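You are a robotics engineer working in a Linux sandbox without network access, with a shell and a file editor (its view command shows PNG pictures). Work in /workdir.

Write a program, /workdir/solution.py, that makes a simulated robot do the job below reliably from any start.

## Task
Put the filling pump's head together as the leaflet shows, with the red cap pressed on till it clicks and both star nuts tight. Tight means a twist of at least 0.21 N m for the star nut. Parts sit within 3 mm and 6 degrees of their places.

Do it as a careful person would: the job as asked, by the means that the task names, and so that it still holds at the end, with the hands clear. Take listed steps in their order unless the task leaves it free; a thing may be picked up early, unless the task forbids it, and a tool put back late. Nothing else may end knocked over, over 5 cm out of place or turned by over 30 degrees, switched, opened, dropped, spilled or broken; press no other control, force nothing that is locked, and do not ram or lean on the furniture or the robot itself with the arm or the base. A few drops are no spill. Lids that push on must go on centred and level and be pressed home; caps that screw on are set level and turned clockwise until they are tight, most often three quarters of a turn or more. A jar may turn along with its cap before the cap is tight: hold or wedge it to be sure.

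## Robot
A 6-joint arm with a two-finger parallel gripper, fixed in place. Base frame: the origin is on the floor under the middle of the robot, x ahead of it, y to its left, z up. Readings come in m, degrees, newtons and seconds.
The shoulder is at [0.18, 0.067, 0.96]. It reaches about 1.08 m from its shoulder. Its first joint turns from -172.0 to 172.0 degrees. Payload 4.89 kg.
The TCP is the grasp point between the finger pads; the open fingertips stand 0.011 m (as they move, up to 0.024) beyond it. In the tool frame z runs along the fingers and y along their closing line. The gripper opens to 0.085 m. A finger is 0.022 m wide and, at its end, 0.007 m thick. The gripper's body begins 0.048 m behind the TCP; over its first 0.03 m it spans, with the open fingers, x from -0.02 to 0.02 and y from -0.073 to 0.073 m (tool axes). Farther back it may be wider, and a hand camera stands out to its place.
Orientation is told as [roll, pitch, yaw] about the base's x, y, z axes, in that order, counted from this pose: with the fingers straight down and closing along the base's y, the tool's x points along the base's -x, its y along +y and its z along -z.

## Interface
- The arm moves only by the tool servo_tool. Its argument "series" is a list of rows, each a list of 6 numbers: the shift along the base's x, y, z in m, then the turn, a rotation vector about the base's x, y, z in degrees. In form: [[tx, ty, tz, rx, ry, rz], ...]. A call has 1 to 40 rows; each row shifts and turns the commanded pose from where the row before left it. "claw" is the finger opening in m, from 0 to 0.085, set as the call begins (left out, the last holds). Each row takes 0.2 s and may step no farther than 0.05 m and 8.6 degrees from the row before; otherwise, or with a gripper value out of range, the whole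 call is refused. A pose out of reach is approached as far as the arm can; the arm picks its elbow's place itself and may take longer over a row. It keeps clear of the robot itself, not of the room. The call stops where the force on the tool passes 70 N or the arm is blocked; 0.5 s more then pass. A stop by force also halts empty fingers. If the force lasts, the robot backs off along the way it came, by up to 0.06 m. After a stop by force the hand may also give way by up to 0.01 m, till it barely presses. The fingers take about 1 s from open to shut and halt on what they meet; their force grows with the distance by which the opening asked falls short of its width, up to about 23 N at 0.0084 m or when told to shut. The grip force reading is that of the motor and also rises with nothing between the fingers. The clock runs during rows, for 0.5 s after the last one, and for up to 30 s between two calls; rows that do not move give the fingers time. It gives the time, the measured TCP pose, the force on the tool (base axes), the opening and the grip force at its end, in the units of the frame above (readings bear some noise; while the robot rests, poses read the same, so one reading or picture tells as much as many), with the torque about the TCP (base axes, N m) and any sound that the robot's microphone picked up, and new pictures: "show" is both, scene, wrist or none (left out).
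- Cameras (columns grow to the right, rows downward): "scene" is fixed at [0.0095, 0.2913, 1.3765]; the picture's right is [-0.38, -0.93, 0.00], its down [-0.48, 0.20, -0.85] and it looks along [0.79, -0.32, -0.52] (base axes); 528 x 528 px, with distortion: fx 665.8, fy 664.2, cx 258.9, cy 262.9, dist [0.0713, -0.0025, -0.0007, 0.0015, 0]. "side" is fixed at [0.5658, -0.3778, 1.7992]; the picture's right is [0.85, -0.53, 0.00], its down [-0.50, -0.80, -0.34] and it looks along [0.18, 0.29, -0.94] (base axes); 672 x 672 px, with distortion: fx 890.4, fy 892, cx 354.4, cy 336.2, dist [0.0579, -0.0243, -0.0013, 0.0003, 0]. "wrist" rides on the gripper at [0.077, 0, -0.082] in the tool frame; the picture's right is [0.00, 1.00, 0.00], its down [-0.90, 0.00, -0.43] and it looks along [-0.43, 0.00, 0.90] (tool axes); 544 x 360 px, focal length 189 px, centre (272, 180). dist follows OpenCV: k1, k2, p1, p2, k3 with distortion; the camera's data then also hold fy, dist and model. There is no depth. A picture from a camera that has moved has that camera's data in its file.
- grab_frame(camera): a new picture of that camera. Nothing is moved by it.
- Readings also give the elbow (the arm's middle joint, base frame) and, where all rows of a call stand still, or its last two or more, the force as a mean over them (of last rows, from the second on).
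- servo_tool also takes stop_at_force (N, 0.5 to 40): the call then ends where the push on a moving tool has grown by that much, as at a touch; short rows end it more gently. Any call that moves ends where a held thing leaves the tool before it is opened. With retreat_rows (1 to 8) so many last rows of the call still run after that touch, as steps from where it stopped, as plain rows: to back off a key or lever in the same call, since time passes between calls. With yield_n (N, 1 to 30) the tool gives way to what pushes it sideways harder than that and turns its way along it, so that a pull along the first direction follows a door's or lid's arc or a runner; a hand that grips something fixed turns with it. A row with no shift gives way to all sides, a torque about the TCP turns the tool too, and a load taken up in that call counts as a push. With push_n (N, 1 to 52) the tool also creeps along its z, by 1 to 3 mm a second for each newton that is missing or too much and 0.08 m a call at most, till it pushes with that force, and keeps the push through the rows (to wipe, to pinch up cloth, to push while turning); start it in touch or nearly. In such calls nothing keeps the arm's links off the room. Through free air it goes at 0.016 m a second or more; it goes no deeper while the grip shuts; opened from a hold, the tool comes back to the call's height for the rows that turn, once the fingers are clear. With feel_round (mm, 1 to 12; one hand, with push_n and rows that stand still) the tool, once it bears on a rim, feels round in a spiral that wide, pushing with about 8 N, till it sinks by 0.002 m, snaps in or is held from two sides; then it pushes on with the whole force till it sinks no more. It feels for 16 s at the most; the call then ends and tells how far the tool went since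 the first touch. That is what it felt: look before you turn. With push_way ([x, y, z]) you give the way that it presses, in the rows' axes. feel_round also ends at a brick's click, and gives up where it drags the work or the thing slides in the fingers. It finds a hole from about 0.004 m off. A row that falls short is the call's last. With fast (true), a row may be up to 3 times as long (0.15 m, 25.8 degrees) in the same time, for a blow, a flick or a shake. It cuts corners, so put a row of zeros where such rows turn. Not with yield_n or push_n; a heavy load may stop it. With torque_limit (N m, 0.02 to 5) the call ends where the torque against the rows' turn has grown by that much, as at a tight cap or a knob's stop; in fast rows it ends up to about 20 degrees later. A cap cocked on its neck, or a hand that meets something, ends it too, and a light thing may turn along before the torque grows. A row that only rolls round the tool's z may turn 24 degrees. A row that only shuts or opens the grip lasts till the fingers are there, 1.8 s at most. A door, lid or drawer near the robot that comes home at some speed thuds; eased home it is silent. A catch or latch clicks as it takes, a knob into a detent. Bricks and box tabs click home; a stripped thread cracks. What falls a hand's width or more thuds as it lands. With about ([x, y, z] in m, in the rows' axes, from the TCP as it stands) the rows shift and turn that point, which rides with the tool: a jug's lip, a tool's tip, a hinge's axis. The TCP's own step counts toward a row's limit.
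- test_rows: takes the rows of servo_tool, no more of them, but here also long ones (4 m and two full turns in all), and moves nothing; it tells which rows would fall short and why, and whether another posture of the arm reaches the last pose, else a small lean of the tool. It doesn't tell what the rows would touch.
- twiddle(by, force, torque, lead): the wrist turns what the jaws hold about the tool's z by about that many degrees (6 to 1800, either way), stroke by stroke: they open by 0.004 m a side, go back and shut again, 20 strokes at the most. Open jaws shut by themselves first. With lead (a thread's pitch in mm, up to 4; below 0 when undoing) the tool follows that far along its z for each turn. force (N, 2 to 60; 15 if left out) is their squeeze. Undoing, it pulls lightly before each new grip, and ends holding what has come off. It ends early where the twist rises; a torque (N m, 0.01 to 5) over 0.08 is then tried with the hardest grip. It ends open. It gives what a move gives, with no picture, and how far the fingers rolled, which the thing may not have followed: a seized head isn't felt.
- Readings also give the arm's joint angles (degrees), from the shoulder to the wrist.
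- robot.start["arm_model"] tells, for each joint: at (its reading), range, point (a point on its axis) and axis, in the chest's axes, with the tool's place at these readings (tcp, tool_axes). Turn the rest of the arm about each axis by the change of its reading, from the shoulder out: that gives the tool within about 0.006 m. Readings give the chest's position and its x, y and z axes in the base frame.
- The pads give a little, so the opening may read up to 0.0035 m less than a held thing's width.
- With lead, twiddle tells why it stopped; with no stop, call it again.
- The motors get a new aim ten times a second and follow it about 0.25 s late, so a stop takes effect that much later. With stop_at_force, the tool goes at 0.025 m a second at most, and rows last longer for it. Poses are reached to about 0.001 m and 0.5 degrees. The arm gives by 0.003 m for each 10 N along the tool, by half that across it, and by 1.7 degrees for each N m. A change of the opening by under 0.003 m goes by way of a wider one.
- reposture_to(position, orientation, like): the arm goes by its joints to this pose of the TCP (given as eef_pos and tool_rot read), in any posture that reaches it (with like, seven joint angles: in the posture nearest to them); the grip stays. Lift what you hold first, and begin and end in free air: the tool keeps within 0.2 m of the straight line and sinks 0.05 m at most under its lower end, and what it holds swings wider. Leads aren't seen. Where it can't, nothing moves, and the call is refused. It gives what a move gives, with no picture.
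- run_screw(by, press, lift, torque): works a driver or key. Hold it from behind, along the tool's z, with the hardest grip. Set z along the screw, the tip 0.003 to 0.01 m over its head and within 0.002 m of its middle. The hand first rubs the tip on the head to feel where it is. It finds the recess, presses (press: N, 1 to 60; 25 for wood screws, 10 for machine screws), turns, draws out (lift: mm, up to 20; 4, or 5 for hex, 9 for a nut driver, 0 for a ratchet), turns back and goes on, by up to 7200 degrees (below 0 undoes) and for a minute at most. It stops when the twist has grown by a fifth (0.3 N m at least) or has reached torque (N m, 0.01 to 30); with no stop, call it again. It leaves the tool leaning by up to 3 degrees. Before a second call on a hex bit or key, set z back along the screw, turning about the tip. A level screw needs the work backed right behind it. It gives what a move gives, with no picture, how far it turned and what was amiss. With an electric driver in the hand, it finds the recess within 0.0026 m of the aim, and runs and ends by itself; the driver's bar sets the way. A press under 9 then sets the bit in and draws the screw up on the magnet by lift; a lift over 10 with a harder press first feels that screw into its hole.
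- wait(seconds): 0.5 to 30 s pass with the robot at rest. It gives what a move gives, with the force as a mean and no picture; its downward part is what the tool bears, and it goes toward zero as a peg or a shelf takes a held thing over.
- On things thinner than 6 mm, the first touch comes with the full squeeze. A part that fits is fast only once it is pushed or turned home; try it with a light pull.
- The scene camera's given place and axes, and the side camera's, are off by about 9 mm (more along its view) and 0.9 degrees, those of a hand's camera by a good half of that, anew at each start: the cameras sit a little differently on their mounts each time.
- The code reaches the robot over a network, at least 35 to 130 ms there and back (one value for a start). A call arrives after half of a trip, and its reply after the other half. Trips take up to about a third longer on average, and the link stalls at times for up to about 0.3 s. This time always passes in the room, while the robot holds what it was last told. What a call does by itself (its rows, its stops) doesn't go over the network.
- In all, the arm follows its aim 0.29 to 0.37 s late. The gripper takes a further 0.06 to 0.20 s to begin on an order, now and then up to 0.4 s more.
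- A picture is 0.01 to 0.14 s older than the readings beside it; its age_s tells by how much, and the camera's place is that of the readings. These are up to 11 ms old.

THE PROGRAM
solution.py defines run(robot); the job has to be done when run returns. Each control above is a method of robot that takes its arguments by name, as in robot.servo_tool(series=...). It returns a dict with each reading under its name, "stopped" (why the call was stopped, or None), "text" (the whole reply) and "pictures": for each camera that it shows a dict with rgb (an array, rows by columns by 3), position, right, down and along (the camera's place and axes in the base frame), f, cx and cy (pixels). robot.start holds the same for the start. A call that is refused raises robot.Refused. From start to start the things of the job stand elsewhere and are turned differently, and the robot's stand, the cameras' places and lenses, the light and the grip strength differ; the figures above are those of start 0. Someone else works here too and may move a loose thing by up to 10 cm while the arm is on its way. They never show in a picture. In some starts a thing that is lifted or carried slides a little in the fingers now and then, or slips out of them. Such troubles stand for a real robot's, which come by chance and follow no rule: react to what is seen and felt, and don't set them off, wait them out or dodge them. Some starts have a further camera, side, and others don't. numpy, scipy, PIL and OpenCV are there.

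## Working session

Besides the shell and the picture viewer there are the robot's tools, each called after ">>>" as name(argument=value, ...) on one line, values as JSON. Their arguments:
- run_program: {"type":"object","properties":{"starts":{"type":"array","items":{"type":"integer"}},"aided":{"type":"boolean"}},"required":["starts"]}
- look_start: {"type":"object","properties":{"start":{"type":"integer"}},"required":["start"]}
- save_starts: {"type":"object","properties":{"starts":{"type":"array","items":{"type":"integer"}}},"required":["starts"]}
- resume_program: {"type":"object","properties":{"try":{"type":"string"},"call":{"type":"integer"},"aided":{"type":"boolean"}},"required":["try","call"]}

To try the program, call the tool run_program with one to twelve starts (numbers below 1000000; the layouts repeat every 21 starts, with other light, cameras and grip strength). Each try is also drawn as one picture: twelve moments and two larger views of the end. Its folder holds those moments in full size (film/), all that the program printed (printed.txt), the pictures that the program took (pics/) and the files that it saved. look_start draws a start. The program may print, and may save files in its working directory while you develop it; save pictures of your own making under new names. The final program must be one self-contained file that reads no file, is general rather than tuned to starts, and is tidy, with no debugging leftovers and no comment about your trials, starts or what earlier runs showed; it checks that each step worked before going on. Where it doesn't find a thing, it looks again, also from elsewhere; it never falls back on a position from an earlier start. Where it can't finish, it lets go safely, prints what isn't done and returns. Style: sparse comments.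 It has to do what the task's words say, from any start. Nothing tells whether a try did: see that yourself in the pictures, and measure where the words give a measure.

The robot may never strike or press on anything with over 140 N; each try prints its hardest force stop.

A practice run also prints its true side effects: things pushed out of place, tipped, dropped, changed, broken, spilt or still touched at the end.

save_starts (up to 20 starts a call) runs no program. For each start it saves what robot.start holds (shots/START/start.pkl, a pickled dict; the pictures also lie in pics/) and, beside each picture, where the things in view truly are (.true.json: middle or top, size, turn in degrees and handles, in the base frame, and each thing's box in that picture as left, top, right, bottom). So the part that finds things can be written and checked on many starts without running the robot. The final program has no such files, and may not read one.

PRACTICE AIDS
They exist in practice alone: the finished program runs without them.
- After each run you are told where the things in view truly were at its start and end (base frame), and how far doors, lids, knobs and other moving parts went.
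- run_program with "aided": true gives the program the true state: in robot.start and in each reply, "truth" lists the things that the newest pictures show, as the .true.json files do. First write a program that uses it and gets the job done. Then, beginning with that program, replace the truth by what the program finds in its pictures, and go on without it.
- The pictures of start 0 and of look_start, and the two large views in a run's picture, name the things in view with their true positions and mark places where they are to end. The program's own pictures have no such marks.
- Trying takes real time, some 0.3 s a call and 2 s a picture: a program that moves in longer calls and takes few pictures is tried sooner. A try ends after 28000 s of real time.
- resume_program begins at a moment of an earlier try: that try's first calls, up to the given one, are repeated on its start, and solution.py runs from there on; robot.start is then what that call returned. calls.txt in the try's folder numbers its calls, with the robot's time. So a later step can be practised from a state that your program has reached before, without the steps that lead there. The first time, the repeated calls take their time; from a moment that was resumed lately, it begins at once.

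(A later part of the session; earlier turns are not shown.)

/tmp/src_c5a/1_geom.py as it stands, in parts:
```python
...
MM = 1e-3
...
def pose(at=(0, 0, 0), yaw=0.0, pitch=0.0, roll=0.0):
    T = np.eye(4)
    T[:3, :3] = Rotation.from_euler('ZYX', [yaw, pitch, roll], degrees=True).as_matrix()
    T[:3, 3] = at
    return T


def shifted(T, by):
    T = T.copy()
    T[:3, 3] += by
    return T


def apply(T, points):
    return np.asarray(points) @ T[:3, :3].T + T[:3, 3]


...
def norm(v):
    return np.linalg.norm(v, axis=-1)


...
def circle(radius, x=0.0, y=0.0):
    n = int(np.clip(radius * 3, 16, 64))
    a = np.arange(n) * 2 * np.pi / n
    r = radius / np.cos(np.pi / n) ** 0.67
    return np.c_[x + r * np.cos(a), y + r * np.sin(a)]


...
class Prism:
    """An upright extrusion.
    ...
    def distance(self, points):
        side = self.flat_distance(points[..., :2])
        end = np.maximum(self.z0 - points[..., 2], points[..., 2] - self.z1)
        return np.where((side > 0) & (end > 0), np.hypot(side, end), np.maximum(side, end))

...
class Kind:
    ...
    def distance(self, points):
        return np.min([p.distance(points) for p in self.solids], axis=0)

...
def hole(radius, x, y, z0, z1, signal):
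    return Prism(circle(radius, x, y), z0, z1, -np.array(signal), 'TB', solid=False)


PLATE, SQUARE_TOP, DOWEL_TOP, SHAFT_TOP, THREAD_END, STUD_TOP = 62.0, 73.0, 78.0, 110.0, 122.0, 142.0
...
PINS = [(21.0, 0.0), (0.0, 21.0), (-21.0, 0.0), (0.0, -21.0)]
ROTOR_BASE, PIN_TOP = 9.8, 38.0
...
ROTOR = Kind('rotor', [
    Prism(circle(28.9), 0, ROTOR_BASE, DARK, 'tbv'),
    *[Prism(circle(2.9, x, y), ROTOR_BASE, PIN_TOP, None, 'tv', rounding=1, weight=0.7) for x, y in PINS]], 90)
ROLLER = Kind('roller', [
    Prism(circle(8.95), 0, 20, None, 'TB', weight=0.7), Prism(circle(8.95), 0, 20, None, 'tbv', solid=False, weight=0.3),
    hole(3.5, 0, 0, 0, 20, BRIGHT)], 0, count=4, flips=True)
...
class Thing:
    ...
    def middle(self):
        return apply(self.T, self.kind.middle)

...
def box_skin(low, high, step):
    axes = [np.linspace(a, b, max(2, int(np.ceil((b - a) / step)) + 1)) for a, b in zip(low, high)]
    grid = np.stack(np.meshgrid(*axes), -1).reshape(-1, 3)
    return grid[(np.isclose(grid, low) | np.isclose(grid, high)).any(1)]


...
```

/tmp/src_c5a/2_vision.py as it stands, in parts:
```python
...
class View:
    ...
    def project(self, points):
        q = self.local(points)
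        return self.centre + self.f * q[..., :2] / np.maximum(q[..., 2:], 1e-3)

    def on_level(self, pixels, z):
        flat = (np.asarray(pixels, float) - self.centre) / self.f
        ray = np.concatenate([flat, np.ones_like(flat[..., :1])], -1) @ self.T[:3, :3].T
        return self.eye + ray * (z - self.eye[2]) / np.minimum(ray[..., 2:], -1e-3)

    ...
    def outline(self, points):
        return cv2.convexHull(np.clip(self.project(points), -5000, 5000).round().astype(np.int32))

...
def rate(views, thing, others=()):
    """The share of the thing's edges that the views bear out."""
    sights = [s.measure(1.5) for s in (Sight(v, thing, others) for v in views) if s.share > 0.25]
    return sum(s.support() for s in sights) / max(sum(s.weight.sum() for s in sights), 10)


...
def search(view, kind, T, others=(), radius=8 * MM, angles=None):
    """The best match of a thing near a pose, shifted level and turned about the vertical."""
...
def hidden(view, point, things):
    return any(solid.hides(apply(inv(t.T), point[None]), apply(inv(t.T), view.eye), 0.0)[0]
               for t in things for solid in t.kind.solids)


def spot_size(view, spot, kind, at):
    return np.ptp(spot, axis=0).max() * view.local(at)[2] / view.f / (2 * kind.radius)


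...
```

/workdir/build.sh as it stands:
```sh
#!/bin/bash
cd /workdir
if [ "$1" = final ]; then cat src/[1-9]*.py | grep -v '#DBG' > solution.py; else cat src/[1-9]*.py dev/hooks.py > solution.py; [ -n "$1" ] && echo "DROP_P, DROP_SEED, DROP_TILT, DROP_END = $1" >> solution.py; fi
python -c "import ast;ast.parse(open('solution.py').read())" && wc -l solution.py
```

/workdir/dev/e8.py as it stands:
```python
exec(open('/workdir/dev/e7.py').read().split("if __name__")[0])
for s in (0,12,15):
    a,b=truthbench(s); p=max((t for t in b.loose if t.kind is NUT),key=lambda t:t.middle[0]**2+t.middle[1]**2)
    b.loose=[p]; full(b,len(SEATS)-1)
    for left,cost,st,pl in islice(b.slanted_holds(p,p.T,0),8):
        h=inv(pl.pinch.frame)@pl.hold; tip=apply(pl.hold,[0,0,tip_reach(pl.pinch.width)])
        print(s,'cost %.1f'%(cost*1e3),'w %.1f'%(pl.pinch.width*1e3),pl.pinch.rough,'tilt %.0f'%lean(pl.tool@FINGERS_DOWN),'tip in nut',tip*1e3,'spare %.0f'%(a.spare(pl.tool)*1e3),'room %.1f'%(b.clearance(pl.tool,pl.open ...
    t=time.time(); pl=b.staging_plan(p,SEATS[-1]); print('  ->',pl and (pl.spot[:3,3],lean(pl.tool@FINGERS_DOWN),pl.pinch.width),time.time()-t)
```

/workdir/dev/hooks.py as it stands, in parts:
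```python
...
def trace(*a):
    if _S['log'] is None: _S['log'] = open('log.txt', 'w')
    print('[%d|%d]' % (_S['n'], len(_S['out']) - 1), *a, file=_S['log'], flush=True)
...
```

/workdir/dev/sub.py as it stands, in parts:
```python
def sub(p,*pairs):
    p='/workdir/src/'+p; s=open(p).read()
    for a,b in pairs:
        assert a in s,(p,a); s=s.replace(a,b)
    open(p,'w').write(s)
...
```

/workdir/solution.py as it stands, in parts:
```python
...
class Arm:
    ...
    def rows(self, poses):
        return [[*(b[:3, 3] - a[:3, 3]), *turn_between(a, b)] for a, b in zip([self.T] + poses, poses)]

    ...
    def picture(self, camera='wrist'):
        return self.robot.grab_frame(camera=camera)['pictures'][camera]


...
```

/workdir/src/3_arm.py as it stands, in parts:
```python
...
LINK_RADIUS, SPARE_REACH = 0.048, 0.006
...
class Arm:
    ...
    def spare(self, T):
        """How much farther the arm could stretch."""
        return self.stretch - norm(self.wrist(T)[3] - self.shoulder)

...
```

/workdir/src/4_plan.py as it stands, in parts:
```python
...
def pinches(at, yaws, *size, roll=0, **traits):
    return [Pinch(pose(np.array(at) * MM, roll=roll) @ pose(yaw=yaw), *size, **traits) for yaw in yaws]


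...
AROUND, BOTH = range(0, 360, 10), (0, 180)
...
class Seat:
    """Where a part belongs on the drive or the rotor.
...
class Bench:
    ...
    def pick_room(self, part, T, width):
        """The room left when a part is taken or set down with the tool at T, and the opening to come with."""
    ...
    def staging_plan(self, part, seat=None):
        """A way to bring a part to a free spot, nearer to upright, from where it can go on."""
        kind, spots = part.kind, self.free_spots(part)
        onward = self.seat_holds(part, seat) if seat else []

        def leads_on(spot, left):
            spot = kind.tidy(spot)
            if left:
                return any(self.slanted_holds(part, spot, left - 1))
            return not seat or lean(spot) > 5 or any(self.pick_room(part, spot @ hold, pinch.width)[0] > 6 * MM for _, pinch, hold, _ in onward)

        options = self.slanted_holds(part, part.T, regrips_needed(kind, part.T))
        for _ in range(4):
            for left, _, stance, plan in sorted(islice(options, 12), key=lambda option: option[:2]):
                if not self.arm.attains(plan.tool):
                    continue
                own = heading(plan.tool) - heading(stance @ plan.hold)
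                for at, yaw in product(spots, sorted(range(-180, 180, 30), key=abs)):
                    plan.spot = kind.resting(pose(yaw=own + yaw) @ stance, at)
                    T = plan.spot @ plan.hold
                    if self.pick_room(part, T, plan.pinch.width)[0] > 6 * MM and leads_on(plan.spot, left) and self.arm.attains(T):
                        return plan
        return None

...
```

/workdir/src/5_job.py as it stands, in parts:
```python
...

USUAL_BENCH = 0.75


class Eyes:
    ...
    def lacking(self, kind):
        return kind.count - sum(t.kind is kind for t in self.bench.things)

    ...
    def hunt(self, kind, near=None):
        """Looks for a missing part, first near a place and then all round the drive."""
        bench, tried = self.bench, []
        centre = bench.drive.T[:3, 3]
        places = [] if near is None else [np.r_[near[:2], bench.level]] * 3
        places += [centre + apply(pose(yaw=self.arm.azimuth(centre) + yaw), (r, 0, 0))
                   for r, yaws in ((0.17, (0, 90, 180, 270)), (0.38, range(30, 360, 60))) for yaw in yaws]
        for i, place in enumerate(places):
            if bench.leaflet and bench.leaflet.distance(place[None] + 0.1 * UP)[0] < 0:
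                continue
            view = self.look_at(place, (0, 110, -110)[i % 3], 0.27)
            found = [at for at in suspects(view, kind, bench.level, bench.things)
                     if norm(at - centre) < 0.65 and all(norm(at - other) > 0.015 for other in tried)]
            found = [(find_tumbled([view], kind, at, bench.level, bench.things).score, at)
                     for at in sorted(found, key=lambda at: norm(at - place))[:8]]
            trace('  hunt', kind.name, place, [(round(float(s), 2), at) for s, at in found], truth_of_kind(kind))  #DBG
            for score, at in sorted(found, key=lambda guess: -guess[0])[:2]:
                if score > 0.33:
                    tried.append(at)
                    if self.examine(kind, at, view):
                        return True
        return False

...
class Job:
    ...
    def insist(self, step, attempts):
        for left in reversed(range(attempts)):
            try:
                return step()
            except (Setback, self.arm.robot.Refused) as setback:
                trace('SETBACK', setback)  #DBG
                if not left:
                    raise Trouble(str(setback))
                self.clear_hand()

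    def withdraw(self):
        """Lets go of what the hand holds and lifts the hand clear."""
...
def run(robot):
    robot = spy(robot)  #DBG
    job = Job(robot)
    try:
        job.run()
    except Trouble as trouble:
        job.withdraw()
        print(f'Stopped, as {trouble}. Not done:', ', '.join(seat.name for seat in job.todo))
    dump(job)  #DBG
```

```bash
cd /workdir && ./build.sh && tail -2 solution.py && cat src/2_vision.py
```

```text
2050 solution.py
Job.carry = _carry2
DROP_P, DROP_SEED, DROP_TILT, DROP_END = 0, 0, 0, 0


# ---------------------------------------------------------------- pictures

def rigid(twist):
    T = np.eye(4)
    T[:3, :3] = Rotation.from_rotvec(twist[3:6]).as_matrix()
    T[:3, 3] = twist[:3]
    return T


class Lens:
    """How the hand camera differs from its data: shift, turn, focal length and centre."""
    SPREAD = np.r_[[4 * MM] * 3, [0.008] * 3, 0.3, 0.5, 0.5]

    def __init__(self):
        self.error = np.zeros(9)
        self.mount = np.eye(4)

    def adjust(self, step):
        self.error = self.error + step
        self.mount = rigid(self.error)


class View:
    def __init__(self, picture, lens=None, tool=None, opening=0.085):
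        self.lens, self.tool, self.opening = lens or Lens(), tool, opening
        self.rgb = np.ascontiguousarray(picture['rgb'], np.uint8)
        self.colour = self.rgb.astype(np.float32) / 255
        self.size = np.array(self.rgb.shape[1::-1])
        self.given = pose(picture['position'])
        self.given[:3, :3] = Rotation.from_matrix(np.c_[picture['right'], picture['down'], picture['along']]).as_matrix()
        self.given_f, self.given_centre = picture['f'], np.array([picture['cx'], picture['cy']]) - 0.5
        self.mask_fingers()

    @property
    def T(self):
        return self.given @ self.lens.mount

    @property
    def eye(self):
        return self.T[:3, 3]

    @property
    def f(self):
        return self.given_f + self.lens.error[6]

    @property
    def centre(self):
        return self.given_centre + self.lens.error[7:9]

    def local(self, points):
        T = self.T
        return (np.asarray(points) - T[:3, 3]) @ T[:3, :3]

    def project(self, points):
        q = self.local(points)
        return self.centre + self.f * q[..., :2] / np.maximum(q[..., 2:], 1e-3)

    def on_level(self, pixels, z):
        flat = (np.asarray(pixels, float) - self.centre) / self.f
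        ray = np.concatenate([flat, np.ones_like(flat[..., :1])], -1) @ self.T[:3, :3].T
        return self.eye + ray * (z - self.eye[2]) / np.minimum(ray[..., 2:], -1e-3)

    def mask_fingers(self):
        self.blocked = np.ones(self.rgb.shape[:2], np.uint8)
        self.blocked[3:-3, 3:-3] = 0
        if self.tool is not None:
            for low, high in finger_boxes(self.opening) + BODY_BOXES[:1]:
                cv2.fillConvexPoly(self.blocked, self.outline(apply(self.tool, box_skin(low, high, 1.0))), 1)
            self.blocked = cv2.dilate(self.blocked, np.ones((3, 3), np.uint8))

    def shows(self, points):
        i = np.clip(self.project(points), 0, self.size - 1).round().astype(int)
        return self.blocked[i[..., 1], i[..., 0]] == 0

    def sample(self, pixels, image=None):
        pixels = np.clip(pixels, -10, 2000).astype(np.float32)
        image = self.colour if image is None else image
        return cv2.remap(image, pixels[..., 0], pixels[..., 1], cv2.INTER_CUBIC, borderMode=cv2.BORDER_REPLICATE)

    def mask(self, kind):
        """The pixels that have the look of this kind of part."""
        hue, saturation, value = cv2.split(cv2.cvtColor(self.rgb, cv2.COLOR_RGB2HSV_FULL).astype(np.float32))
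        if kind.hue:
            low, high = kind.hue
            fits = abs(wrap(hue * 360 / 256 - (low + high) / 2)) <= (high - low) / 2
            fits &= (saturation > (122 if low < 90 else 100)) & (value > 45)
        else:
            around = np.where(self.blocked, np.median(value[self.blocked == 0]), value) if kind is ROTOR else value
            around = cv2.medianBlur(around.astype(np.uint8), 131 if kind is ROTOR else 31)
            fits = (value < 0.6 * around if kind is ROTOR else value > 1.09 * around + 2) & (saturation < 90)
        return cv2.morphologyEx((fits & (self.blocked == 0)).astype(np.uint8), cv2.MORPH_CLOSE, np.ones((3, 3)))

    def outline(self, points):
        return cv2.convexHull(np.clip(self.project(points), -5000, 5000).round().astype(np.int32))

    def unexplained(self, kind, known):
        """The mask without the known things that could be taken for such a part."""
        explained = np.zeros_like(self.blocked)
        for thing in known:
            if thing.kind is LEAFLET:
                cv2.fillConvexPoly(explained, self.outline(apply(thing.T, box_skin((-.21, -.153, 0), (.21, .153, 0), 1))), 1)
            elif thing.kind is DRIVE and kind is ROTOR:
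                body = apply(thing.T, box_skin((-.085, -.06, 0), (.085, .06, .06), 1))
                cv2.fillConvexPoly(explained, self.outline(body), 1)
                cv2.fillConvexPoly(explained, self.outline(body[body[:, 2] > body[:, 2].mean()]), 0)
            elif thing.kind is kind and self.local(thing.middle)[2] > kind.radius:
                cv2.fillConvexPoly(explained, self.outline(thing.corners), 1)
        return self.mask(kind) * (1 - cv2.dilate(explained, np.ones((5, 5))))

    def spots(self, kind, known=()):
        """The pixels of each patch that has the look of this kind of part, largest first."""
        count, labels, stats, _ = cv2.connectedComponentsWithStats(self.unexplained(kind, known))
        spots = []
        for i in 1 + np.argsort(-stats[1:, 4]):
            x, y, width, height, area = stats[i]
            if area >= 10:
                spots.append(np.argwhere(labels[y:y + height, x:x + width] == i)[:, ::-1] + (x, y))
        return spots


class Sight:
    """A thing's edges as one view should show them."""

    def __init__(self, view, thing, others=()):
        self.view, self.thing = view, thing
        eye = apply(inv(thing.T), view.eye)
        rows, traits = [], []
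        for prism in thing.kind.prisms:
            found = prism.visible_edges(eye)
            for solid in thing.kind.solids:
                if solid is not prism:
                    found = found[~solid.hides(found[:, :3], eye, 0.0)]
            rows.append(found)
            traits.append(np.tile([*prism.signal, prism.weight, prism.either], (len(found), 1)))
        rows = np.vstack(rows)
        points = apply(thing.T, rows[:, :3])
        seen = view.shows(points)
        ray = view.eye - thing.middle
        for other in others:
            t = np.clip((other.middle - thing.middle) @ ray / (ray @ ray), 0, 1)
            if other is not thing and norm(thing.middle + t * ray - other.middle) < other.kind.radius + thing.kind.radius:
                back = inv(other.T)
                for solid in other.kind.solids:
                    seen &= ~solid.hides(apply(back, points), apply(back, view.eye), 0.3 * MM)
        self.share = seen.mean() if len(seen) else 0.0
        self.points, traits = rows[seen, :3], np.vstack(traits)[seen]
        self.signal, self.weight, self.either = traits[:, :3], traits[:, 3], traits[:, 4] > 0
        self.pixels = view.project(points[seen])
        along, out = (view.project(apply(thing.T, self.points + 1e-4 * rows[seen, i:i + 3])) - self.pixels for i in (3, 6))
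        self.normals = unit(np.c_[along[:, 1], -along[:, 0]])
        self.normals *= np.where((self.normals * out).sum(1) < 0, -1, 1)[:, None]
        self.found, self.strength = self.pixels, np.zeros(len(self.pixels))

    def measure(self, reach):
        """Finds each edge within `reach` pixels along its normal."""
        if len(self.pixels):
            steps = np.arange(-round(reach * 4) - 3, round(reach * 4) + 4) / 4
            profile = self.view.sample(self.pixels[:, None] + self.normals[:, None] * steps[:, None])
            fall = ((profile[:, :-6] - profile[:, 6:]) * self.signal[:, None]).sum(2)
            fall = np.where(self.either[:, None], abs(fall), fall) / (profile.mean((1, 2))[:, None] + 0.15)
            steps, rows = steps[3:-3], np.arange(len(fall))
            best = (fall * np.exp(-0.5 * (steps / reach) ** 2)).argmax(1)
            for _ in range(2):
                best = np.clip(best, 1, len(steps) - 2)
                a, b, c = (fall[rows, best + i] for i in (-1, 0, 1))
                peak, best = best, best + np.where(b >= np.maximum(a, c), 0, np.where(c > a, 1, -1))
            offset = steps[peak] + 0.25 * np.clip((a - c) / (2 * (a - 2 * b + c) - 1e-9), -1, 1)
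            self.found = self.pixels + self.normals * offset[:, None]
            self.strength = np.clip((b - 0.015) / 0.09, 0, 1) * (best == peak)
        return self

    def residuals(self):
        return ((self.view.project(apply(self.thing.T, self.points)) - self.found) * self.normals).sum(1)

    def jacobians(self, pivot):
        """Residuals against a shift and turn of the thing (base axes), and against the lens error."""
        points = apply(self.thing.T, self.points)
        q = self.view.local(points)
        radial = (self.normals * q[:, :2]).sum(1) / q[:, 2]
        g = np.c_[self.normals, -radial] * (self.view.f / q[:, 2:])
        world = g @ self.view.T[:3, :3].T
        return np.c_[world, np.cross(points - pivot, world)], np.c_[-g, np.cross(g, q), radial, self.normals]

    def trust(self, residuals, scale):
        return self.weight * self.strength / (1 + (residuals / scale) ** 2)

    def support(self):
        return (self.weight * self.strength * np.exp(-(self.residuals() / 0.8) ** 2)).sum()

    def best_shift(self, reach):
        """The pixel shift at which the edges match best, and how well they do."""
        if len(self.pixels) < 8:
            return 0.0, np.zeros(2)
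        keep = np.arange(0, len(self.pixels), 1 + len(self.pixels) // 160)
        low = np.floor(self.pixels.min(0)).astype(int) - reach - 3
        width, height = np.ceil(self.pixels.max(0)).astype(int) + reach + 4 - low
        patch = cv2.getRectSubPix(self.view.rgb, (int(width), int(height)),
                                  (low[0] + (width - 1) / 2, low[1] + (height - 1) / 2)).astype(np.float32) / 255
        patch = cv2.GaussianBlur(patch, (0, 0), 0.7)
        level = cv2.blur(patch.mean(2), (5, 5))[..., None] + 0.15
        down, right = (g / level for g in np.gradient(patch, axis=(0, 1)))
        total = np.zeros((2 * reach + 1, 2 * reach + 1))
        for i in keep:
            x, y = (self.pixels[i] - low).round().astype(int)
            window = np.s_[y - reach:y + reach + 1, x - reach:x + reach + 1]
            fall = -(right[window] * self.normals[i, 0] + down[window] * self.normals[i, 1]) @ self.signal[i]
            total += self.weight[i] * np.clip((abs(fall) if self.either[i] else fall) / 0.08, -0.3, 1)
        y, x = np.unravel_index(total.argmax(), total.shape)
        return total.max() / self.weight[keep].sum(), np.array([x, y]) - reach


# ---------------------------------------------------------------- fitting

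EDGE_NOISE = 0.6


def level_spread(shift=0.02, turn=1.0):
    return np.r_[shift, shift, 0.02 * MM, 1e-4, 1e-4, turn]


def nudge(thing, step, pivot):
    thing.T = pose(pivot) @ rigid(step) @ pose(-pivot) @ thing.T


def rate(views, thing, others=()):
    """The share of the thing's edges that the views bear out."""
    sights = [s.measure(1.5) for s in (Sight(v, thing, others) for v in views) if s.share > 0.25]
    return sum(s.support() for s in sights) / max(sum(s.weight.sum() for s in sights), 10)


def fit(views, thing, others=(), spread=level_spread(), axes=np.eye(3), reaches=(3, 2, 1.5), riders=()):
    """Moves the thing, and its riders with it, onto their edges.

    `spread` is how far its middle may shift along and turn about `axes`.
    """
    frame = np.kron(np.eye(2), axes)
    prior = frame @ np.diag(np.asarray(spread) ** -2.0) @ frame.T
    moved, group = np.zeros(6), [thing, *riders]
    for reach in reaches:
        sights = [Sight(v, t, others).measure(reach) for v in views for t in group]
        for _ in range(4):
            H, b, pivot = prior.copy(), prior @ moved, thing.middle
            for s in sights:
                r, J = s.residuals(), s.jacobians(pivot)[0]
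                w = s.trust(r, 0.25 * reach) / EDGE_NOISE ** 2
                H += J.T @ (J * w[:, None])
                b += J.T @ (w * r)
            step = -np.linalg.solve(H, b)
            for t in group:
                nudge(t, step, pivot)
            moved += step
    thing.score = rate(views, thing, others)
    return thing


def turned(T, kind, angle):
    """The pose turned about the vertical through the thing's middle."""
    middle = apply(T, kind.middle)
    return pose(middle, angle) @ pose(-middle) @ T


def search(view, kind, T, others=(), radius=8 * MM, angles=None):
    """The best match of a thing near a pose, shifted level and turned about the vertical."""
    if angles is None:
        count = int(np.ceil(kind.symmetry / min(12, 0.25 / kind.radius)))
        angles = np.arange(count) * kind.symmetry / count if count else [0.0]
    middle = apply(T, kind.middle)
    reach = int(np.clip(radius * view.f / norm(view.eye - middle), 3, 30))
    trials = []
    for angle in angles:
        thing = Thing(kind, turned(T, kind, angle))
        score, shift = Sight(view, thing, others).best_shift(reach)
        thing.T = shifted(thing.T, view.on_level(view.project(middle) + shift, middle[2]) - middle)
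        trials.append((score, thing))
    trials.sort(key=lambda trial: -trial[0])
    return max((fit([view], thing, others) for _, thing in trials[:2]), key=lambda thing: thing.score)


def calibrate(views, things, lens):
    """Adjusts the lens, the things' places and the bench's height together; returns the rise of the bench."""
    rise = 0.0
    for reach in (0, 3, 2, 1.5, 1.5):
        sights = []
        for view in views:
            for i, thing in enumerate(things):
                if norm(view.eye - thing.middle) > 0.36 or Sight(view, thing, things).share < 0.5:
                    continue
                others = [t for t in things if t is not thing]
                seen = thing if reach else search(view, thing.kind, thing.T, others, 14 * MM, [0.0])
                sight = Sight(view, seen, others).measure(reach or 2)
                sight.thing = thing
                if reach or seen.score > 0.4:
                    sights.append((i, sight))
        for scale in ([0.25 * reach] * 3 if reach else [8, 4, 2, 1, 0.5]):
            size = 10 + 3 * len(things)
            H = np.diag(np.r_[Lens.SPREAD, 0.02, [0.02, 0.02, 0.5] * len(things)] ** -2.0)
            b = H @ np.r_[lens.error, np.zeros(size - 9)]
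            for i, sight in sights:
                r, (own, camera) = sight.residuals(), sight.jacobians(sight.thing.middle)
                J, w = np.c_[camera, own[:, [2, 0, 1, 5]]], sight.trust(r, scale) / EDGE_NOISE ** 2
                index = np.r_[0:10, 10 + 3 * i:13 + 3 * i]
                H[np.ix_(index, index)] += J.T @ (J * w[:, None])
                b[index] += J.T @ (w * r)
            step = -np.linalg.solve(H, b)
            lens.adjust(step[:9])
            rise += step[9]
            for thing, (x, y, turn) in zip(things, step[10:].reshape(-1, 3)):
                nudge(thing, np.array([x, y, step[9], 0, 0, turn]), thing.middle)
        for view in views:
            view.mask_fingers()
    return rise


# ---------------------------------------------------------------- finding things

def scan(views, kind, stance, signals, cell, count=6):
    """Likely places of a large thing: where every signal falls across its first outline."""
    prism = kind.prisms[0]
    every = slice(None, None, len(prism.mid) // 44)
    rim = np.c_[prism.mid[every], np.full(len(prism.mid[every]), prism.z1)]
    out = np.c_[prism.normal[every], np.zeros(len(rim))] * 1.7 * cell
    pairs = np.stack([apply(stance, rim - out), apply(stance, rim + out)], 1)
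    levels = np.round(pairs[..., 2].mean(1), 2)
    pad, n = int(np.ceil((norm(pairs[..., :2]).max()) / cell)) + 1, int(0.9 / cell)
    origin = np.mean([v.eye[:2] for v in views], axis=0) - cell * n / 2
    grid = origin + cell * np.stack(np.meshgrid(*[np.arange(-pad, n + pad)] * 2), -1)
    yaws = np.arange(0, kind.symmetry, np.degrees(1.5 * cell / prism.radius))
    total = np.zeros((len(yaws), n, n), np.float32)
    for view in views:
        images = [np.where(view.blocked, np.nan, cv2.GaussianBlur(np.log(view.colour + 0.15) @ signal, (0, 0), 1.0))
                  for signal in signals]
        for level in np.unique(levels):
            z = pairs[levels == level, :, 2].mean()
            pixels = view.project(np.dstack([grid, np.full(grid.shape[:2], z)]))
            flat = np.array([view.sample(pixels, image.astype(np.float32)) for image in images]) / 0.08
            for sums, yaw in zip(total, yaws):
                for ends in pad + np.round(apply(pose(yaw=yaw), pairs[levels == level])[..., :2] / cell).astype(int):
                    inside, outside = (flat[:, y:y + n, x:x + n] for x, y in ends)
                    sums += np.clip(cv2.patchNaNs((inside - outside).min(0)), -0.3, 1)
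    best, which, places = total.max(0), total.argmax(0), []
    for _ in range(count):
        y, x = np.unravel_index(best.argmax(), best.shape)
        places.append(pose([*(origin + cell * np.array([x, y])), 0], yaws[which[y, x]]) @ stance)
        cv2.circle(best, (int(x), int(y)), int(0.02 / cell), -1, -1)
    return places


def find_large(views, kind, stance, signals, cell, others=()):
    found = []
    for T in scan(views, kind, stance, signals, cell):
        view = max(views, key=lambda v: Sight(v, Thing(kind, T), others).share)
        found.append(fit(views, search(view, kind, T, others, 4 * cell, (-3, 0, 3)), others, reaches=(5, 3, 2, 1.5)))
    return max(found, key=lambda thing: thing.score)


def hidden(view, point, things):
    return any(solid.hides(apply(inv(t.T), point[None]), apply(inv(t.T), view.eye), 0.0)[0]
               for t in things for solid in t.kind.solids)


def spot_size(view, spot, kind, at):
    return np.ptp(spot, axis=0).max() * view.local(at)[2] / view.f / (2 * kind.radius)


def find_upright(views, kind, level, known):
    """Parts of this kind that stand on the bench and are not known yet, best first."""
    found = []
    for view in views:
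        for spot in view.spots(kind):
            at = view.on_level((spot.min(0) + spot.max(0)) / 2, level + kind.middle[2])
            if not 0.35 < spot_size(view, spot, kind, at) < 1.9 or norm(at - view.eye) > 0.62 or hidden(view, at, known):
                continue
            if any(norm(t.middle - at) < kind.radius for t in found + list(known) if t.kind is kind):
                continue
            thing = search(view, kind, pose(at - kind.middle), known, 0.004 + 0.2 * kind.radius)
            if thing.score > 0.35 and fit(views, thing, known).score > 0.35:
                found.append(thing)
    return sorted(found, key=lambda thing: -thing.score)


def suspects(view, kind, level, known):
    """Where patches of the part's look would lie if they rested on what is behind them."""
    places = []
    for spot in view.spots(kind, known):
        ray = np.linspace(*(view.on_level(spot.mean(0), level + z) for z in (0.16, kind.middle[2])), 70)
        touching = np.min([t.distance(ray) for t in known if t.kind is not LEAFLET], axis=0) < 0
        at = ray[max(0, touching.argmax() - 3)] if touching.any() else ray[-1]
        if 0.3 < spot_size(view, spot, kind, at) < 2 and norm(at - view.eye) < 0.62:
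            places.append(at)
    return places


@lru_cache(None)
def attitudes(kind):
    """Turns that cover all the ways in which a part may lie."""
    spins = np.linspace(0, kind.symmetry, max(1, int(np.ceil(kind.symmetry / 22.5))), endpoint=False)
    return [pose(yaw=yaw, pitch=tip) @ pose(yaw=spin)
            for tip in np.arange(0, 91 if kind.flips else 181, 22.5) for spin in spins
            for yaw in np.linspace(0, 360, max(1, round(16 * np.sin(np.radians(tip)))), endpoint=False)]


class Silhouettes:
    """Matches a part's main body with the patches of its look near a place."""

    def __init__(self, views, kind, near, level, known):
        masks = [view.unexplained(kind, known) for view in views]
        ray = np.linspace(*(views[0].on_level(views[0].project(near), level + z) for z in (0.16, 0.004)), 60)
        aside = np.linspace(-1, 1, 9) * (0.004 + 0.5 * kind.radius)
        grid = ray[:, None] + [(x, y, 0) for x in aside for y in aside]
        votes = -40 * norm(grid - near) ** 2
        for view, mask in zip(views, masks):
            blur = 0.45 * kind.radius * view.f / norm(near - view.eye)
            votes += view.sample(view.project(grid), cv2.GaussianBlur(mask.astype(np.float32), (0, 0), blur))
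        self.centre, self.windows = grid.reshape(-1, 3)[votes.argmax()], []
        for view, mask in zip(views, masks):
            zoom = 16 / (kind.radius * view.f / norm(self.centre - view.eye))
            warp = np.c_[zoom * np.eye(2), 40 - zoom * view.project(self.centre)]
            gain = cv2.blur(mask.astype(np.float32) - 0.35 * (1 - 0.7 * view.blocked), (int(1 / zoom) + 1,) * 2)
            self.windows.append((view, warp, cv2.warpAffine(gain, warp, (80, 80), borderValue=-0.1)))
        body = kind.prisms[0]
        rim = body.outline[::2] - body.centre
        self.shell = np.vstack([np.c_[rim, np.full(len(rim), z * (body.z1 - body.z0))] for z in (-0.5, 0.5)])
        self.offset, self.kind = pose(-np.r_[body.centre, (body.z0 + body.z1) / 2]), kind

    def overlap(self, T):
        total, points = 0.0, apply(T, self.shell)
        for view, warp, gain in self.windows:
            pixels = np.clip(view.project(points) @ warp[:, :2] + warp[:, 2], -200, 300)
            outline = cv2.convexHull((16 * pixels).astype(np.int32))
            total += (gain * cv2.fillConvexPoly(np.zeros_like(gain), outline, 1, shift=4)).sum()
        return total

    def candidates(self, count, rounds):
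        """Things in the poses that cover the patches best, each bettered by random steps."""
        chance, found = np.random.default_rng(0), []
        for T in sorted((shifted(T, self.centre) for T in attitudes(self.kind)), key=self.overlap)[-count:]:
            best = self.overlap(T)
            for size in np.geomspace(0.2, 0.04, rounds):
                step = chance.normal(size=6) * size * np.repeat([0.7 * self.kind.radius, 1], 3) * (chance.random(6) < 0.5)
                trial = shifted(T @ rigid(step * [0, 0, 0, 1, 1, 1]), step[:3])
                best, T = max((best, T), (self.overlap(trial), trial), key=lambda pair: pair[0])
            found.append(Thing(self.kind, T @ self.offset))
        return found


def align(views, thing, known):
    """Shifts a thing to where its edges match best in all views; returns the weight of the evidence."""
    pull, stiffness, evidence = np.zeros(3), 0.02 * np.eye(3), 0.0
    for view in views:
        sight, line = Sight(view, thing, known), view.eye - thing.middle
        score, shift = sight.best_shift(int(np.clip((0.003 + 0.1 * thing.kind.radius) * view.f / norm(line), 3, 20)))
        across = max(score, 0) * sight.share * (np.eye(3) - np.outer(unit(line), unit(line)))
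        pull += across @ (view.on_level(view.project(thing.middle) + shift, thing.middle[2]) - thing.middle)
        stiffness += across
        evidence += (score - 0.2) * sight.weight.sum()
    thing.T = shifted(thing.T, np.linalg.solve(stiffness, pull))
    return evidence


def find_tumbled(views, kind, near, level, known):
    """A part in any pose, close to the first view's line of sight through `near`."""
    def best_of(things, count):
        things = sorted(things, key=lambda thing: align(views, thing, known))[-count:]
        return [fit(views, t, known, [0.01] * 3 + [0.2] * 3, reaches=(5, 3, 2, 1.5)) for t in things]

    def evidence(thing):
        return judge(views, thing, level, known)

    shape, several = Silhouettes(views, kind, near, level, known), len(views) > 1
    best = max(best_of(shape.candidates(*((40, 60) if several else (12, 30))), 10 if several else 3), key=evidence)
    if several:
        centre = (best.T @ inv(shape.offset))[:3, 3]
        square = [shifted(T, centre) for T in attitudes(kind) if abs(T[2, :3]).max() > 0.99]
        best = max(best, *best_of([Thing(kind, T @ shape.offset) for T in square], 5), key=evidence)
        body = best.T @ inv(shape.offset)
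        spins = np.linspace(0, kind.symmetry, 8 if 0 < kind.symmetry < 180 else 1, endpoint=False)
        for flip in (0, 180):
            twins = [Thing(kind, body @ pose(yaw=spin, roll=flip) @ shape.offset) for spin in spins]
            best = max(best, *best_of(twins, 2), key=evidence)
    return come_to_rest(views, best, level, known)


def judge(views, thing, level, known):
    """Scores a pose by its edges and by whether it rests on something; returns the weight of the evidence."""
    sights = [Sight(view, thing, known).measure(1.5) for view in views]
    edges = max(sum(s.weight.sum() for s in sights), 10)
    thing.score = sum(s.support() for s in sights) / edges * np.sqrt(np.mean([s.share for s in sights]))
    if len(views) > 1:
        gap = min(thing.corners[:, 2].min() - level, *(t.distance(thing.corners).min() for t in known))
        afloat = min(gap, *(thing.distance(t.corners).min() for t in known))
        thing.score -= 20 * max(0, -gap - 2 * MM, afloat - 2 * MM)
    return (thing.score - 0.35) * edges


def come_to_rest(views, thing, level, known):
    """Stands a fitted part exactly on the bench if that suits the views as well."""
    kind, foot = thing.kind, np.r_[thing.middle[:2], level]
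    thing.T = kind.tidy(thing.T)
    if thing.corners[:, 2].min() < level + 3 * MM:
        thing.T = kind.resting(thing.T, foot)
        if lean(thing.T) < 9:
            flat = fit(views, Thing(kind, kind.resting(pose(yaw=heading(thing.T)), foot)), known)
            judge(views, flat, level, known)
            if flat.score > thing.score - 0.04 or lean(thing.T) < 2:
                return flat
    return thing


def find_guard(views, level):
    """The guard, on a bench whose height is only guessed: its size in the picture tells how far off it is."""
    found = []
    for view in views:
        for spot in view.spots(GUARD)[:12]:
            corners = view.on_level(cv2.convexHull(spot)[:, 0], level)[:, :2].astype(np.float32)
            middle, sides, angle = cv2.minAreaRect(corners)
            if 1.9 < max(sides) / (min(sides) + 1e-9) < 2.9 and 0.08 < max(sides) < 0.26:
                top = view.eye + (np.r_[middle, level] - view.eye) * 0.146 / max(sides)
                T = pose(top - GUARD.height * UP, angle + 90 * (sides[1] > sides[0]))
                guard = fit([view], Thing(GUARD, T), spread=[0.02, 0.02, 0.02, 1e-4, 1e-4, 1])
                nearby = search(max(views, key=lambda v: (v is not view) * Sight(v, guard).share), GUARD, guard.T,
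                                radius=0.015, angles=[0])
                guard.score = (guard.score + nearby.score) / 2
                found.append(guard)
    return max(found, key=lambda thing: thing.score, default=None)
```

```bash
cd /workdir && ./build.sh final && awk 'length>120{print NR": "$0}' solution.py; python -m pyflakes solution.py 2>/dev/null | head; grep -n "trace\|snapshot\|spy\|dump(" solution.py
```

```text
1949 solution.py
260:     Prism(circle(8.95), 0, 20, None, 'TB', weight=0.7), Prism(circle(8.95), 0, 20, None, 'tbv', solid=False, weight=0.3),
266:     Prism(circle(10.9), 0, 13.3, (.3, -.5, -.5), 'tbv', rounding=1.5), hole(4.2, 0, 0, 0, 8, (1, 0, 0))], 0, hue=(-15, 13))
372:         self.given[:3, :3] = Rotation.from_matrix(np.c_[picture['right'], picture['down'], picture['along']]).as_matrix()
443:                 cv2.fillConvexPoly(explained, self.outline(apply(thing.T, box_skin((-.21, -.153, 0), (.21, .153, 0), 1))), 1)
483:             if other is not thing and norm(thing.middle + t * ray - other.middle) < other.kind.radius + thing.kind.radius:
491:         along, out = (view.project(apply(thing.T, self.points + 1e-4 * rows[seen, i:i + 3])) - self.pixels for i in (3, 6))
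713:             if not 0.35 < spot_size(view, spot, kind, at) < 1.9 or norm(at - view.eye) > 0.62 or hidden(view, at, known):
781:                 step = chance.normal(size=6) * size * np.repeat([0.7 * self.kind.radius, 1], 3) * (chance.random(6) < 0.5)
1089:     + [p for x in (0, -36, 36) for s in (-1, 1) for p in pinches((x, 22 * s, 4.8), BOTH, 9.7, 6, 8, roll=-90 * s, topple=48)],
1116:     *[Seat(f'roller {i + 1}', ROLLER, ROTOR, (x, y, ROTOR_BASE), PIN_TOP - ROTOR_BASE) for i, (x, y) in enumerate(PINS)],
1164:                 least = min(least, (thing.distance(points[near]) - extra[near]).min() - 4 * MM * (thing is self.leaflet))
1291:             clear = np.min([placed[..., 2] - floor] + [t.distance(placed) - 2 * MM for t in neighbours], axis=(0, 3)) > 0
1303:                         cost = pinch.cost - worth[i, j] + 1e-4 * np.degrees(np.arccos(min(1, upright[i]))) + 0.012 * abs(now[1])
1321:             return not seat or lean(spot) > 5 or any(self.pick_room(part, spot @ hold, pinch.width)[0] > 6 * MM for _, pinch, hold, _ in onward)
1332:                     if self.pick_room(part, T, plan.pinch.width)[0] > 6 * MM and leads_on(plan.spot, left) and self.arm.attains(T):
1436:                     if self.lacking(kind) and part.score > least and apart and norm(part.middle - bench.drive.middle) < 0.65:
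1449:         for swing, height, tilt in ((0, .23, 0), (-75, .19, -25), (-150, .185, 0), (0, .195, 25), (75, .19, -20), (150, .185, 0)):
1542:                 if rate([view], part, others) < 0.3 and search(view, part.kind, part.T, others, angles=[0]).score < 0.35:
1745:                     trial.T = shifted(trial.T, view.on_level(view.project(trial.middle) + shift, trial.middle[2]) - trial.middle)
1763:         marks = [h for h in (seat.entry, seat.catch, THREAD_END * MM + self.bench.level - place[2, 3], 0.0) if h is not None]
```

```bash
cd /workdir && cat > /tmp/ed.py <<'EOF'
exec(open('dev/sub.py').read())
sub('1_geom.py',
("""    Prism(circle(8.95), 0, 20, None, 'TB', weight=0.7), Prism(circle(8.95), 0, 20, None, 'tbv', solid=False, weight=0.3),
""","""    Prism(circle(8.95), 0, 20, None, 'TB', weight=0.7),
    Prism(circle(8.95), 0, 20, None, 'tbv', solid=False, weight=0.3),
"""),
("""rounding=1.5), hole(4.2, 0, 0, 0, 8, (1, 0, 0))]""","""rounding=1.5),
    hole(4.2, 0, 0, 0, 8, (1, 0, 0))]"""))
sub('2_vision.py',
("""        self.given = pose(picture['position'])
        self.given[:3, :3] = Rotation.from_matrix(np.c_[picture['right'], picture['down'], picture['along']]).as_matrix()
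""","""        self.given, axes = pose(picture['position']), np.c_[picture['right'], picture['down'], picture['along']]
        self.given[:3, :3] = Rotation.from_matrix(axes).as_matrix()
"""),
("""                cv2.fillConvexPoly(explained, self.outline(apply(thing.T, box_skin((-.21, -.153, 0), (.21, .153, 0), 1))), 1)
""","""                sheet = apply(thing.T, box_skin((-.21, -.153, 0), (.21, .153, 0), 1))
                cv2.fillConvexPoly(explained, self.outline(sheet), 1)
"""),
("""            t = np.clip((other.middle - thing.middle) @ ray / (ray @ ray), 0, 1)
            if other is not thing and norm(thing.middle + t * ray - other.middle) <""","""            nearest = thing.middle + ray * np.clip((other.middle - thing.middle) @ ray / (ray @ ray), 0, 1)
            if other is not thing and norm(nearest - other.middle) <"""),
("""        along, out = (view.project(apply(thing.T, self.points + 1e-4 * rows[seen, i:i + 3])) - self.pixels for i in (3, 6))
""","""        along, out = (view.project(apply(thing.T, self.points + 1e-4 * way)) - self.pixels
                      for way in (rows[seen, 3:6], rows[seen, 6:]))
"""),
("""            if not 0.35 < spot_size(view, spot, kind, at) < 1.9 or norm(at - view.eye) > 0.62 or hidden(view, at, known):
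                continue
            if any(norm(t.middle - at) < kind.radius for t in found + list(known) if t.kind is kind):
""","""            if not 0.35 < spot_size(view, spot, kind, at) < 1.9 or norm(at - view.eye) > 0.62:
                continue
            if hidden(view, at, known) or any(norm(t.middle - at) < kind.radius for t in found + known if t.kind is kind):
"""),
("""            if hidden(view, at, known) or any(norm(t.middle - at) < kind.radius for t in found + known if t.kind is kind):
""","""            taken = any(norm(t.middle - at) < kind.radius for t in found + list(known) if t.kind is kind)
            if taken or hidden(view, at, known):
"""),
("""        chance, found = np.random.default_rng(0), []
""","""        chance, found, scale = np.random.default_rng(0), [], np.repeat([0.7 * self.kind.radius, 1], 3)
"""),
("size * np.repeat([0.7 * self.kind.radius, 1], 3) * (chance","size * scale * (chance"))
sub('4_plan.py',
("""    + [p for x in (0, -36, 36) for s in (-1, 1) for p in pinches((x, 22 * s, 4.8), BOTH, 9.7, 6, 8, roll=-90 * s, topple=48)],
""","""    + [p for x, side in product((0, -36, 36), (-1, 1))
       for p in pinches((x, 22 * side, 4.8), BOTH, 9.7, 6, 8, roll=-90 * side, topple=48)],
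"""),
("""    *[Seat(f'roller {i + 1}', ROLLER, ROTOR, (x, y, ROTOR_BASE), PIN_TOP - ROTOR_BASE) for i, (x, y) in enumerate(PINS)],
""","""    *[Seat(f'roller {i + 1}', ROLLER, ROTOR, (x, y, ROTOR_BASE), PIN_TOP - ROTOR_BASE)
      for i, (x, y) in enumerate(PINS)],
"""),
("""                least = min(least, (thing.distance(points[near]) - extra[near]).min() - 4 * MM * (thing is self.leaflet))
""","""                doubt = 4 * MM if thing is self.leaflet else 0
                least = min(least, (thing.distance(points[near]) - extra[near]).min() - doubt)
"""),
("""            clear = np.min([placed[..., 2] - floor] + [t.distance(placed) - 2 * MM for t in neighbours], axis=(0, 3)) > 0
            clear &= self.arm.spare(T @ pinch.frame @ holds) > SPARE_REACH
""","""            gaps = [placed[..., 2] - floor] + [t.distance(placed) - 2 * MM for t in neighbours]
            clear = (np.min(gaps, axis=(0, 3)) > 0) & (self.arm.spare(T @ pinch.frame @ holds) > SPARE_REACH)
"""),
("""                        cost = pinch.cost - worth[i, j] + 1e-4 * np.degrees(np.arccos(min(1, upright[i]))) + 0.012 * abs(now[1])
""","""                        slant = np.degrees(np.arccos(min(1, upright[i])))
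                        cost = pinch.cost - worth[i, j] + 1e-4 * slant + 0.012 * abs(now[1])
"""),
("""        def leads_on(spot, left):
""","""        def roomy(T, pinch):
            return self.pick_room(part, T, pinch.width)[0] > 6 * MM

        def leads_on(spot, left):
"""),
("any(self.pick_room(part, spot @ hold, pinch.width)[0] > 6 * MM for _","any(roomy(spot @ hold, pinch) for _"),
("if self.pick_room(part, T, plan.pinch.width)[0] > 6 * MM and leads_on","if roomy(T, plan.pinch) and leads_on"),
("islice(options, 12)","islice(options, 20)"))
sub('5_job.py',
("""                    if self.lacking(kind) and part.score > least and apart and norm(part.middle - bench.drive.middle) < 0.65:
""","""                    nearby = norm(part.middle - bench.drive.middle) < KIT_RADIUS
                    if self.lacking(kind) and part.score > least and apart and nearby:
"""),
("if norm(at - centre) < 0.65 and","if norm(at - centre) < KIT_RADIUS and"),
("USUAL_BENCH = 0.75\n","""USUAL_BENCH, KIT_RADIUS = 0.75, 0.65
# Swing, height and tilt of the tool for the pictures of the drive that calibrate the camera.
CALIBRATION = [(0, .23, 0), (-75, .19, -25), (-150, .185, 0), (0, .195, 25), (75, .19, -20), (150, .185, 0)]
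"""),
("in ((0, .23, 0), (-75, .19, -25), (-150, .185, 0), (0, .195, 25), (75, .19, -20), (150, .185, 0)):","in CALIBRATION:"),
("""                if rate([view], part, others) < 0.3 and search(view, part.kind, part.T, others, angles=[0]).score < 0.35:
""","""                faint = rate([view], part, others) < 0.3
                if faint and search(view, part.kind, part.T, others, angles=[0]).score < 0.35:
"""),
("""                    trial.T = shifted(trial.T, view.on_level(view.project(trial.middle) + shift, trial.middle[2]) - trial.middle)
""","""                    trial.T = shifted(trial.T, view.level_step(trial.middle, shift))
"""),
("""        marks = [h for h in (seat.entry, seat.catch, THREAD_END * MM + self.bench.level - place[2, 3], 0.0) if h is not None]
""","""        marks = [seat.entry, seat.catch or 0.0, THREAD_END * MM + self.bench.level - place[2, 3], 0.0]
"""),
("except (Setback, self.arm.robot.Refused) as setback:\n                trace('SETBACK', setback)  #DBG","except (Setback, self.arm.robot.Refused, ValueError) as setback:\n                trace('SETBACK', setback); crash_note(setback)  #DBG"),
("""    except Trouble as trouble:
        job.withdraw()""","""    except (Trouble, robot.Refused, ValueError) as trouble:
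        job.withdraw()"""))
sub('2_vision.py',
("""    def mask_fingers(self):""","""    def level_step(self, point, shift):
        \"\"\"The level step that moves a point by so many pixels.\"\"\"
        return self.on_level(self.project(point) + shift, point[2]) - point

    def mask_fingers(self):"""),
("shifted(thing.T, view.on_level(view.project(middle) + shift, middle[2]) - middle)","shifted(thing.T, view.level_step(middle, shift))"),
("across @ (view.on_level(view.project(thing.middle) + shift, thing.middle[2]) - thing.middle)","across @ view.level_step(thing.middle, shift)"))
open('dev/hooks.py','a').write('''
def crash_note(e):
    if not isinstance(e, Setback):
        import traceback; trace('CRASH', traceback.format_exc())
''')
EOF
python /tmp/ed.py && ./build.sh final && awk 'length>120{print NR": "$0}' solution.py; tail -12 solution.py; ./build.sh; python dev/e8.py | grep -- '->'; time python dev/e2.py | tail -30
```

```text
1969 solution.py
            eyes.lose(part, part.middle)
            raise Setback(f'{seat.name} does not show in its place')
        self.todo.remove(seat)


def run(robot):
    job = Job(robot)
    try:
        job.run()
    except (Trouble, robot.Refused, ValueError) as trouble:
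        job.withdraw()
        print(f'Stopped, as {trouble}. Not done:', ', '.join(seat.name for seat in job.todo))
2074 solution.py
  -> (array([ 0.94, -0.12,  0.74]), np.float64(21.0), 0.0275) 0.5820555686950684
  -> (array([ 0.38, -0.82,  0.74]), np.float64(20.999999999999982), 0.0275) 0.5666427612304688
  -> (array([ 0.9 , -0.25,  0.74]), np.float64(26.999999999999982), 0.0275) 0.7327408790588379
rotor disc (90, 0) 1.5s [(0, 42, 48, 58), ('direct', 0, None, 58)]
rotor disc (-90, 0) 0.7s [(0, 42, 48, 58), ('direct', 0, None, 58)]
rotor disc (0, 90) 0.9s [(0, 42, 48, 58), ('direct', 0, None, 58)]
rotor disc (180, 0) 0.1s [('direct', 0, None, 58)]
rotor disc (112, 0) 0.7s [(0, 35, 33, 58), ('direct', 0, None, 58)]
rotor disc (35, 0) 0.1s [('direct', 35, None, 58)]
red cap (90, 0) 1.6s [(0, 30, 60, 22), ('direct', 0, None, 22)]
red cap (-90, 0) 0.8s [(0, 30, 60, 22), ('direct', 0, None, 22)]
red cap (0, 90) 1.7s [(1, 0, 0, 22), (0, 31, 60, 22), ('direct', 0, None, 22)]
red cap (180, 0) 1.7s [(1, 30, 60, 22), (0, 30, 60, 22), ('direct', 0, None, 22)]
red cap (112, 0) 1.4s [(1, 10, 12, 22), (0, 30, 60, 22), ('direct', 0, None, 22)]
red cap (35, 0) 0.1s [('direct', 35, None, 22)]
track shoe (90, 0) 0.4s [(0, 45, 45, 58), ('direct', 0, None, 58)]
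track shoe (-90, 0) 0.4s [(0, 45, 45, 58), ('direct', 0, None, 58)]
track shoe (0, 90) 0.8s [(1, 45, 45, 56), (0, 45, 45, 58), ('direct', 0, None, 58)]
track shoe (180, 0) 0.0s [('direct', 0, None, 58)]
track shoe (112, 0) 0.4s [(0, 35, 33, 58), ('direct', 0, None, 58)]
track shoe (35, 0) 0.0s [('direct', 35, None, 58)]
guard (90, 0) 2.7s [(0, 57, 56, 10), (0, 33, 9, 56), ('direct', 0, None, 58)]
guard (-90, 0) 1.0s [(0, 57, 56, 10), (0, 33, 9, 56), ('direct', 0, None, 58)]
guard (0, 90) 0.9s [(0, 0, 48, 10), (0, 33, 9, 56), ('direct', 0, None, 58)]
guard (180, 0) 0.0s [('direct', 0, None, 58)]
guard (112, 0) 0.5s [(0, 32, 36, 58), ('direct', 0, None, 58)]
guard (35, 0) 0.0s [('direct', 35, None, 58)]
star nut (90, 0) 1.7s [(0, 48, 42, 28), ('direct', 0, None, 28)]
star nut (-90, 0) 0.4s [(0, 36, 54, 28), ('direct', 0, None, 28)]
star nut (0, 90) 0.9s [(1, 0, 0, 32), (0, 30, 60, 32), ('direct', 0, None, 28)]
star nut (180, 0) 1.0s [(1, 39, 51, 28), (0, 48, 42, 28), ('direct', 0, None, 28)]
star nut (112, 0) 0.9s [(1, 10, 12, 28), (0, 48, 42, 28), ('direct', 0, None, 28)]
star nut (35, 0) 0.0s [('direct', 35, None, 28)]
real	0m40.072s
user	0m39.990s
sys	0m0.276s
```

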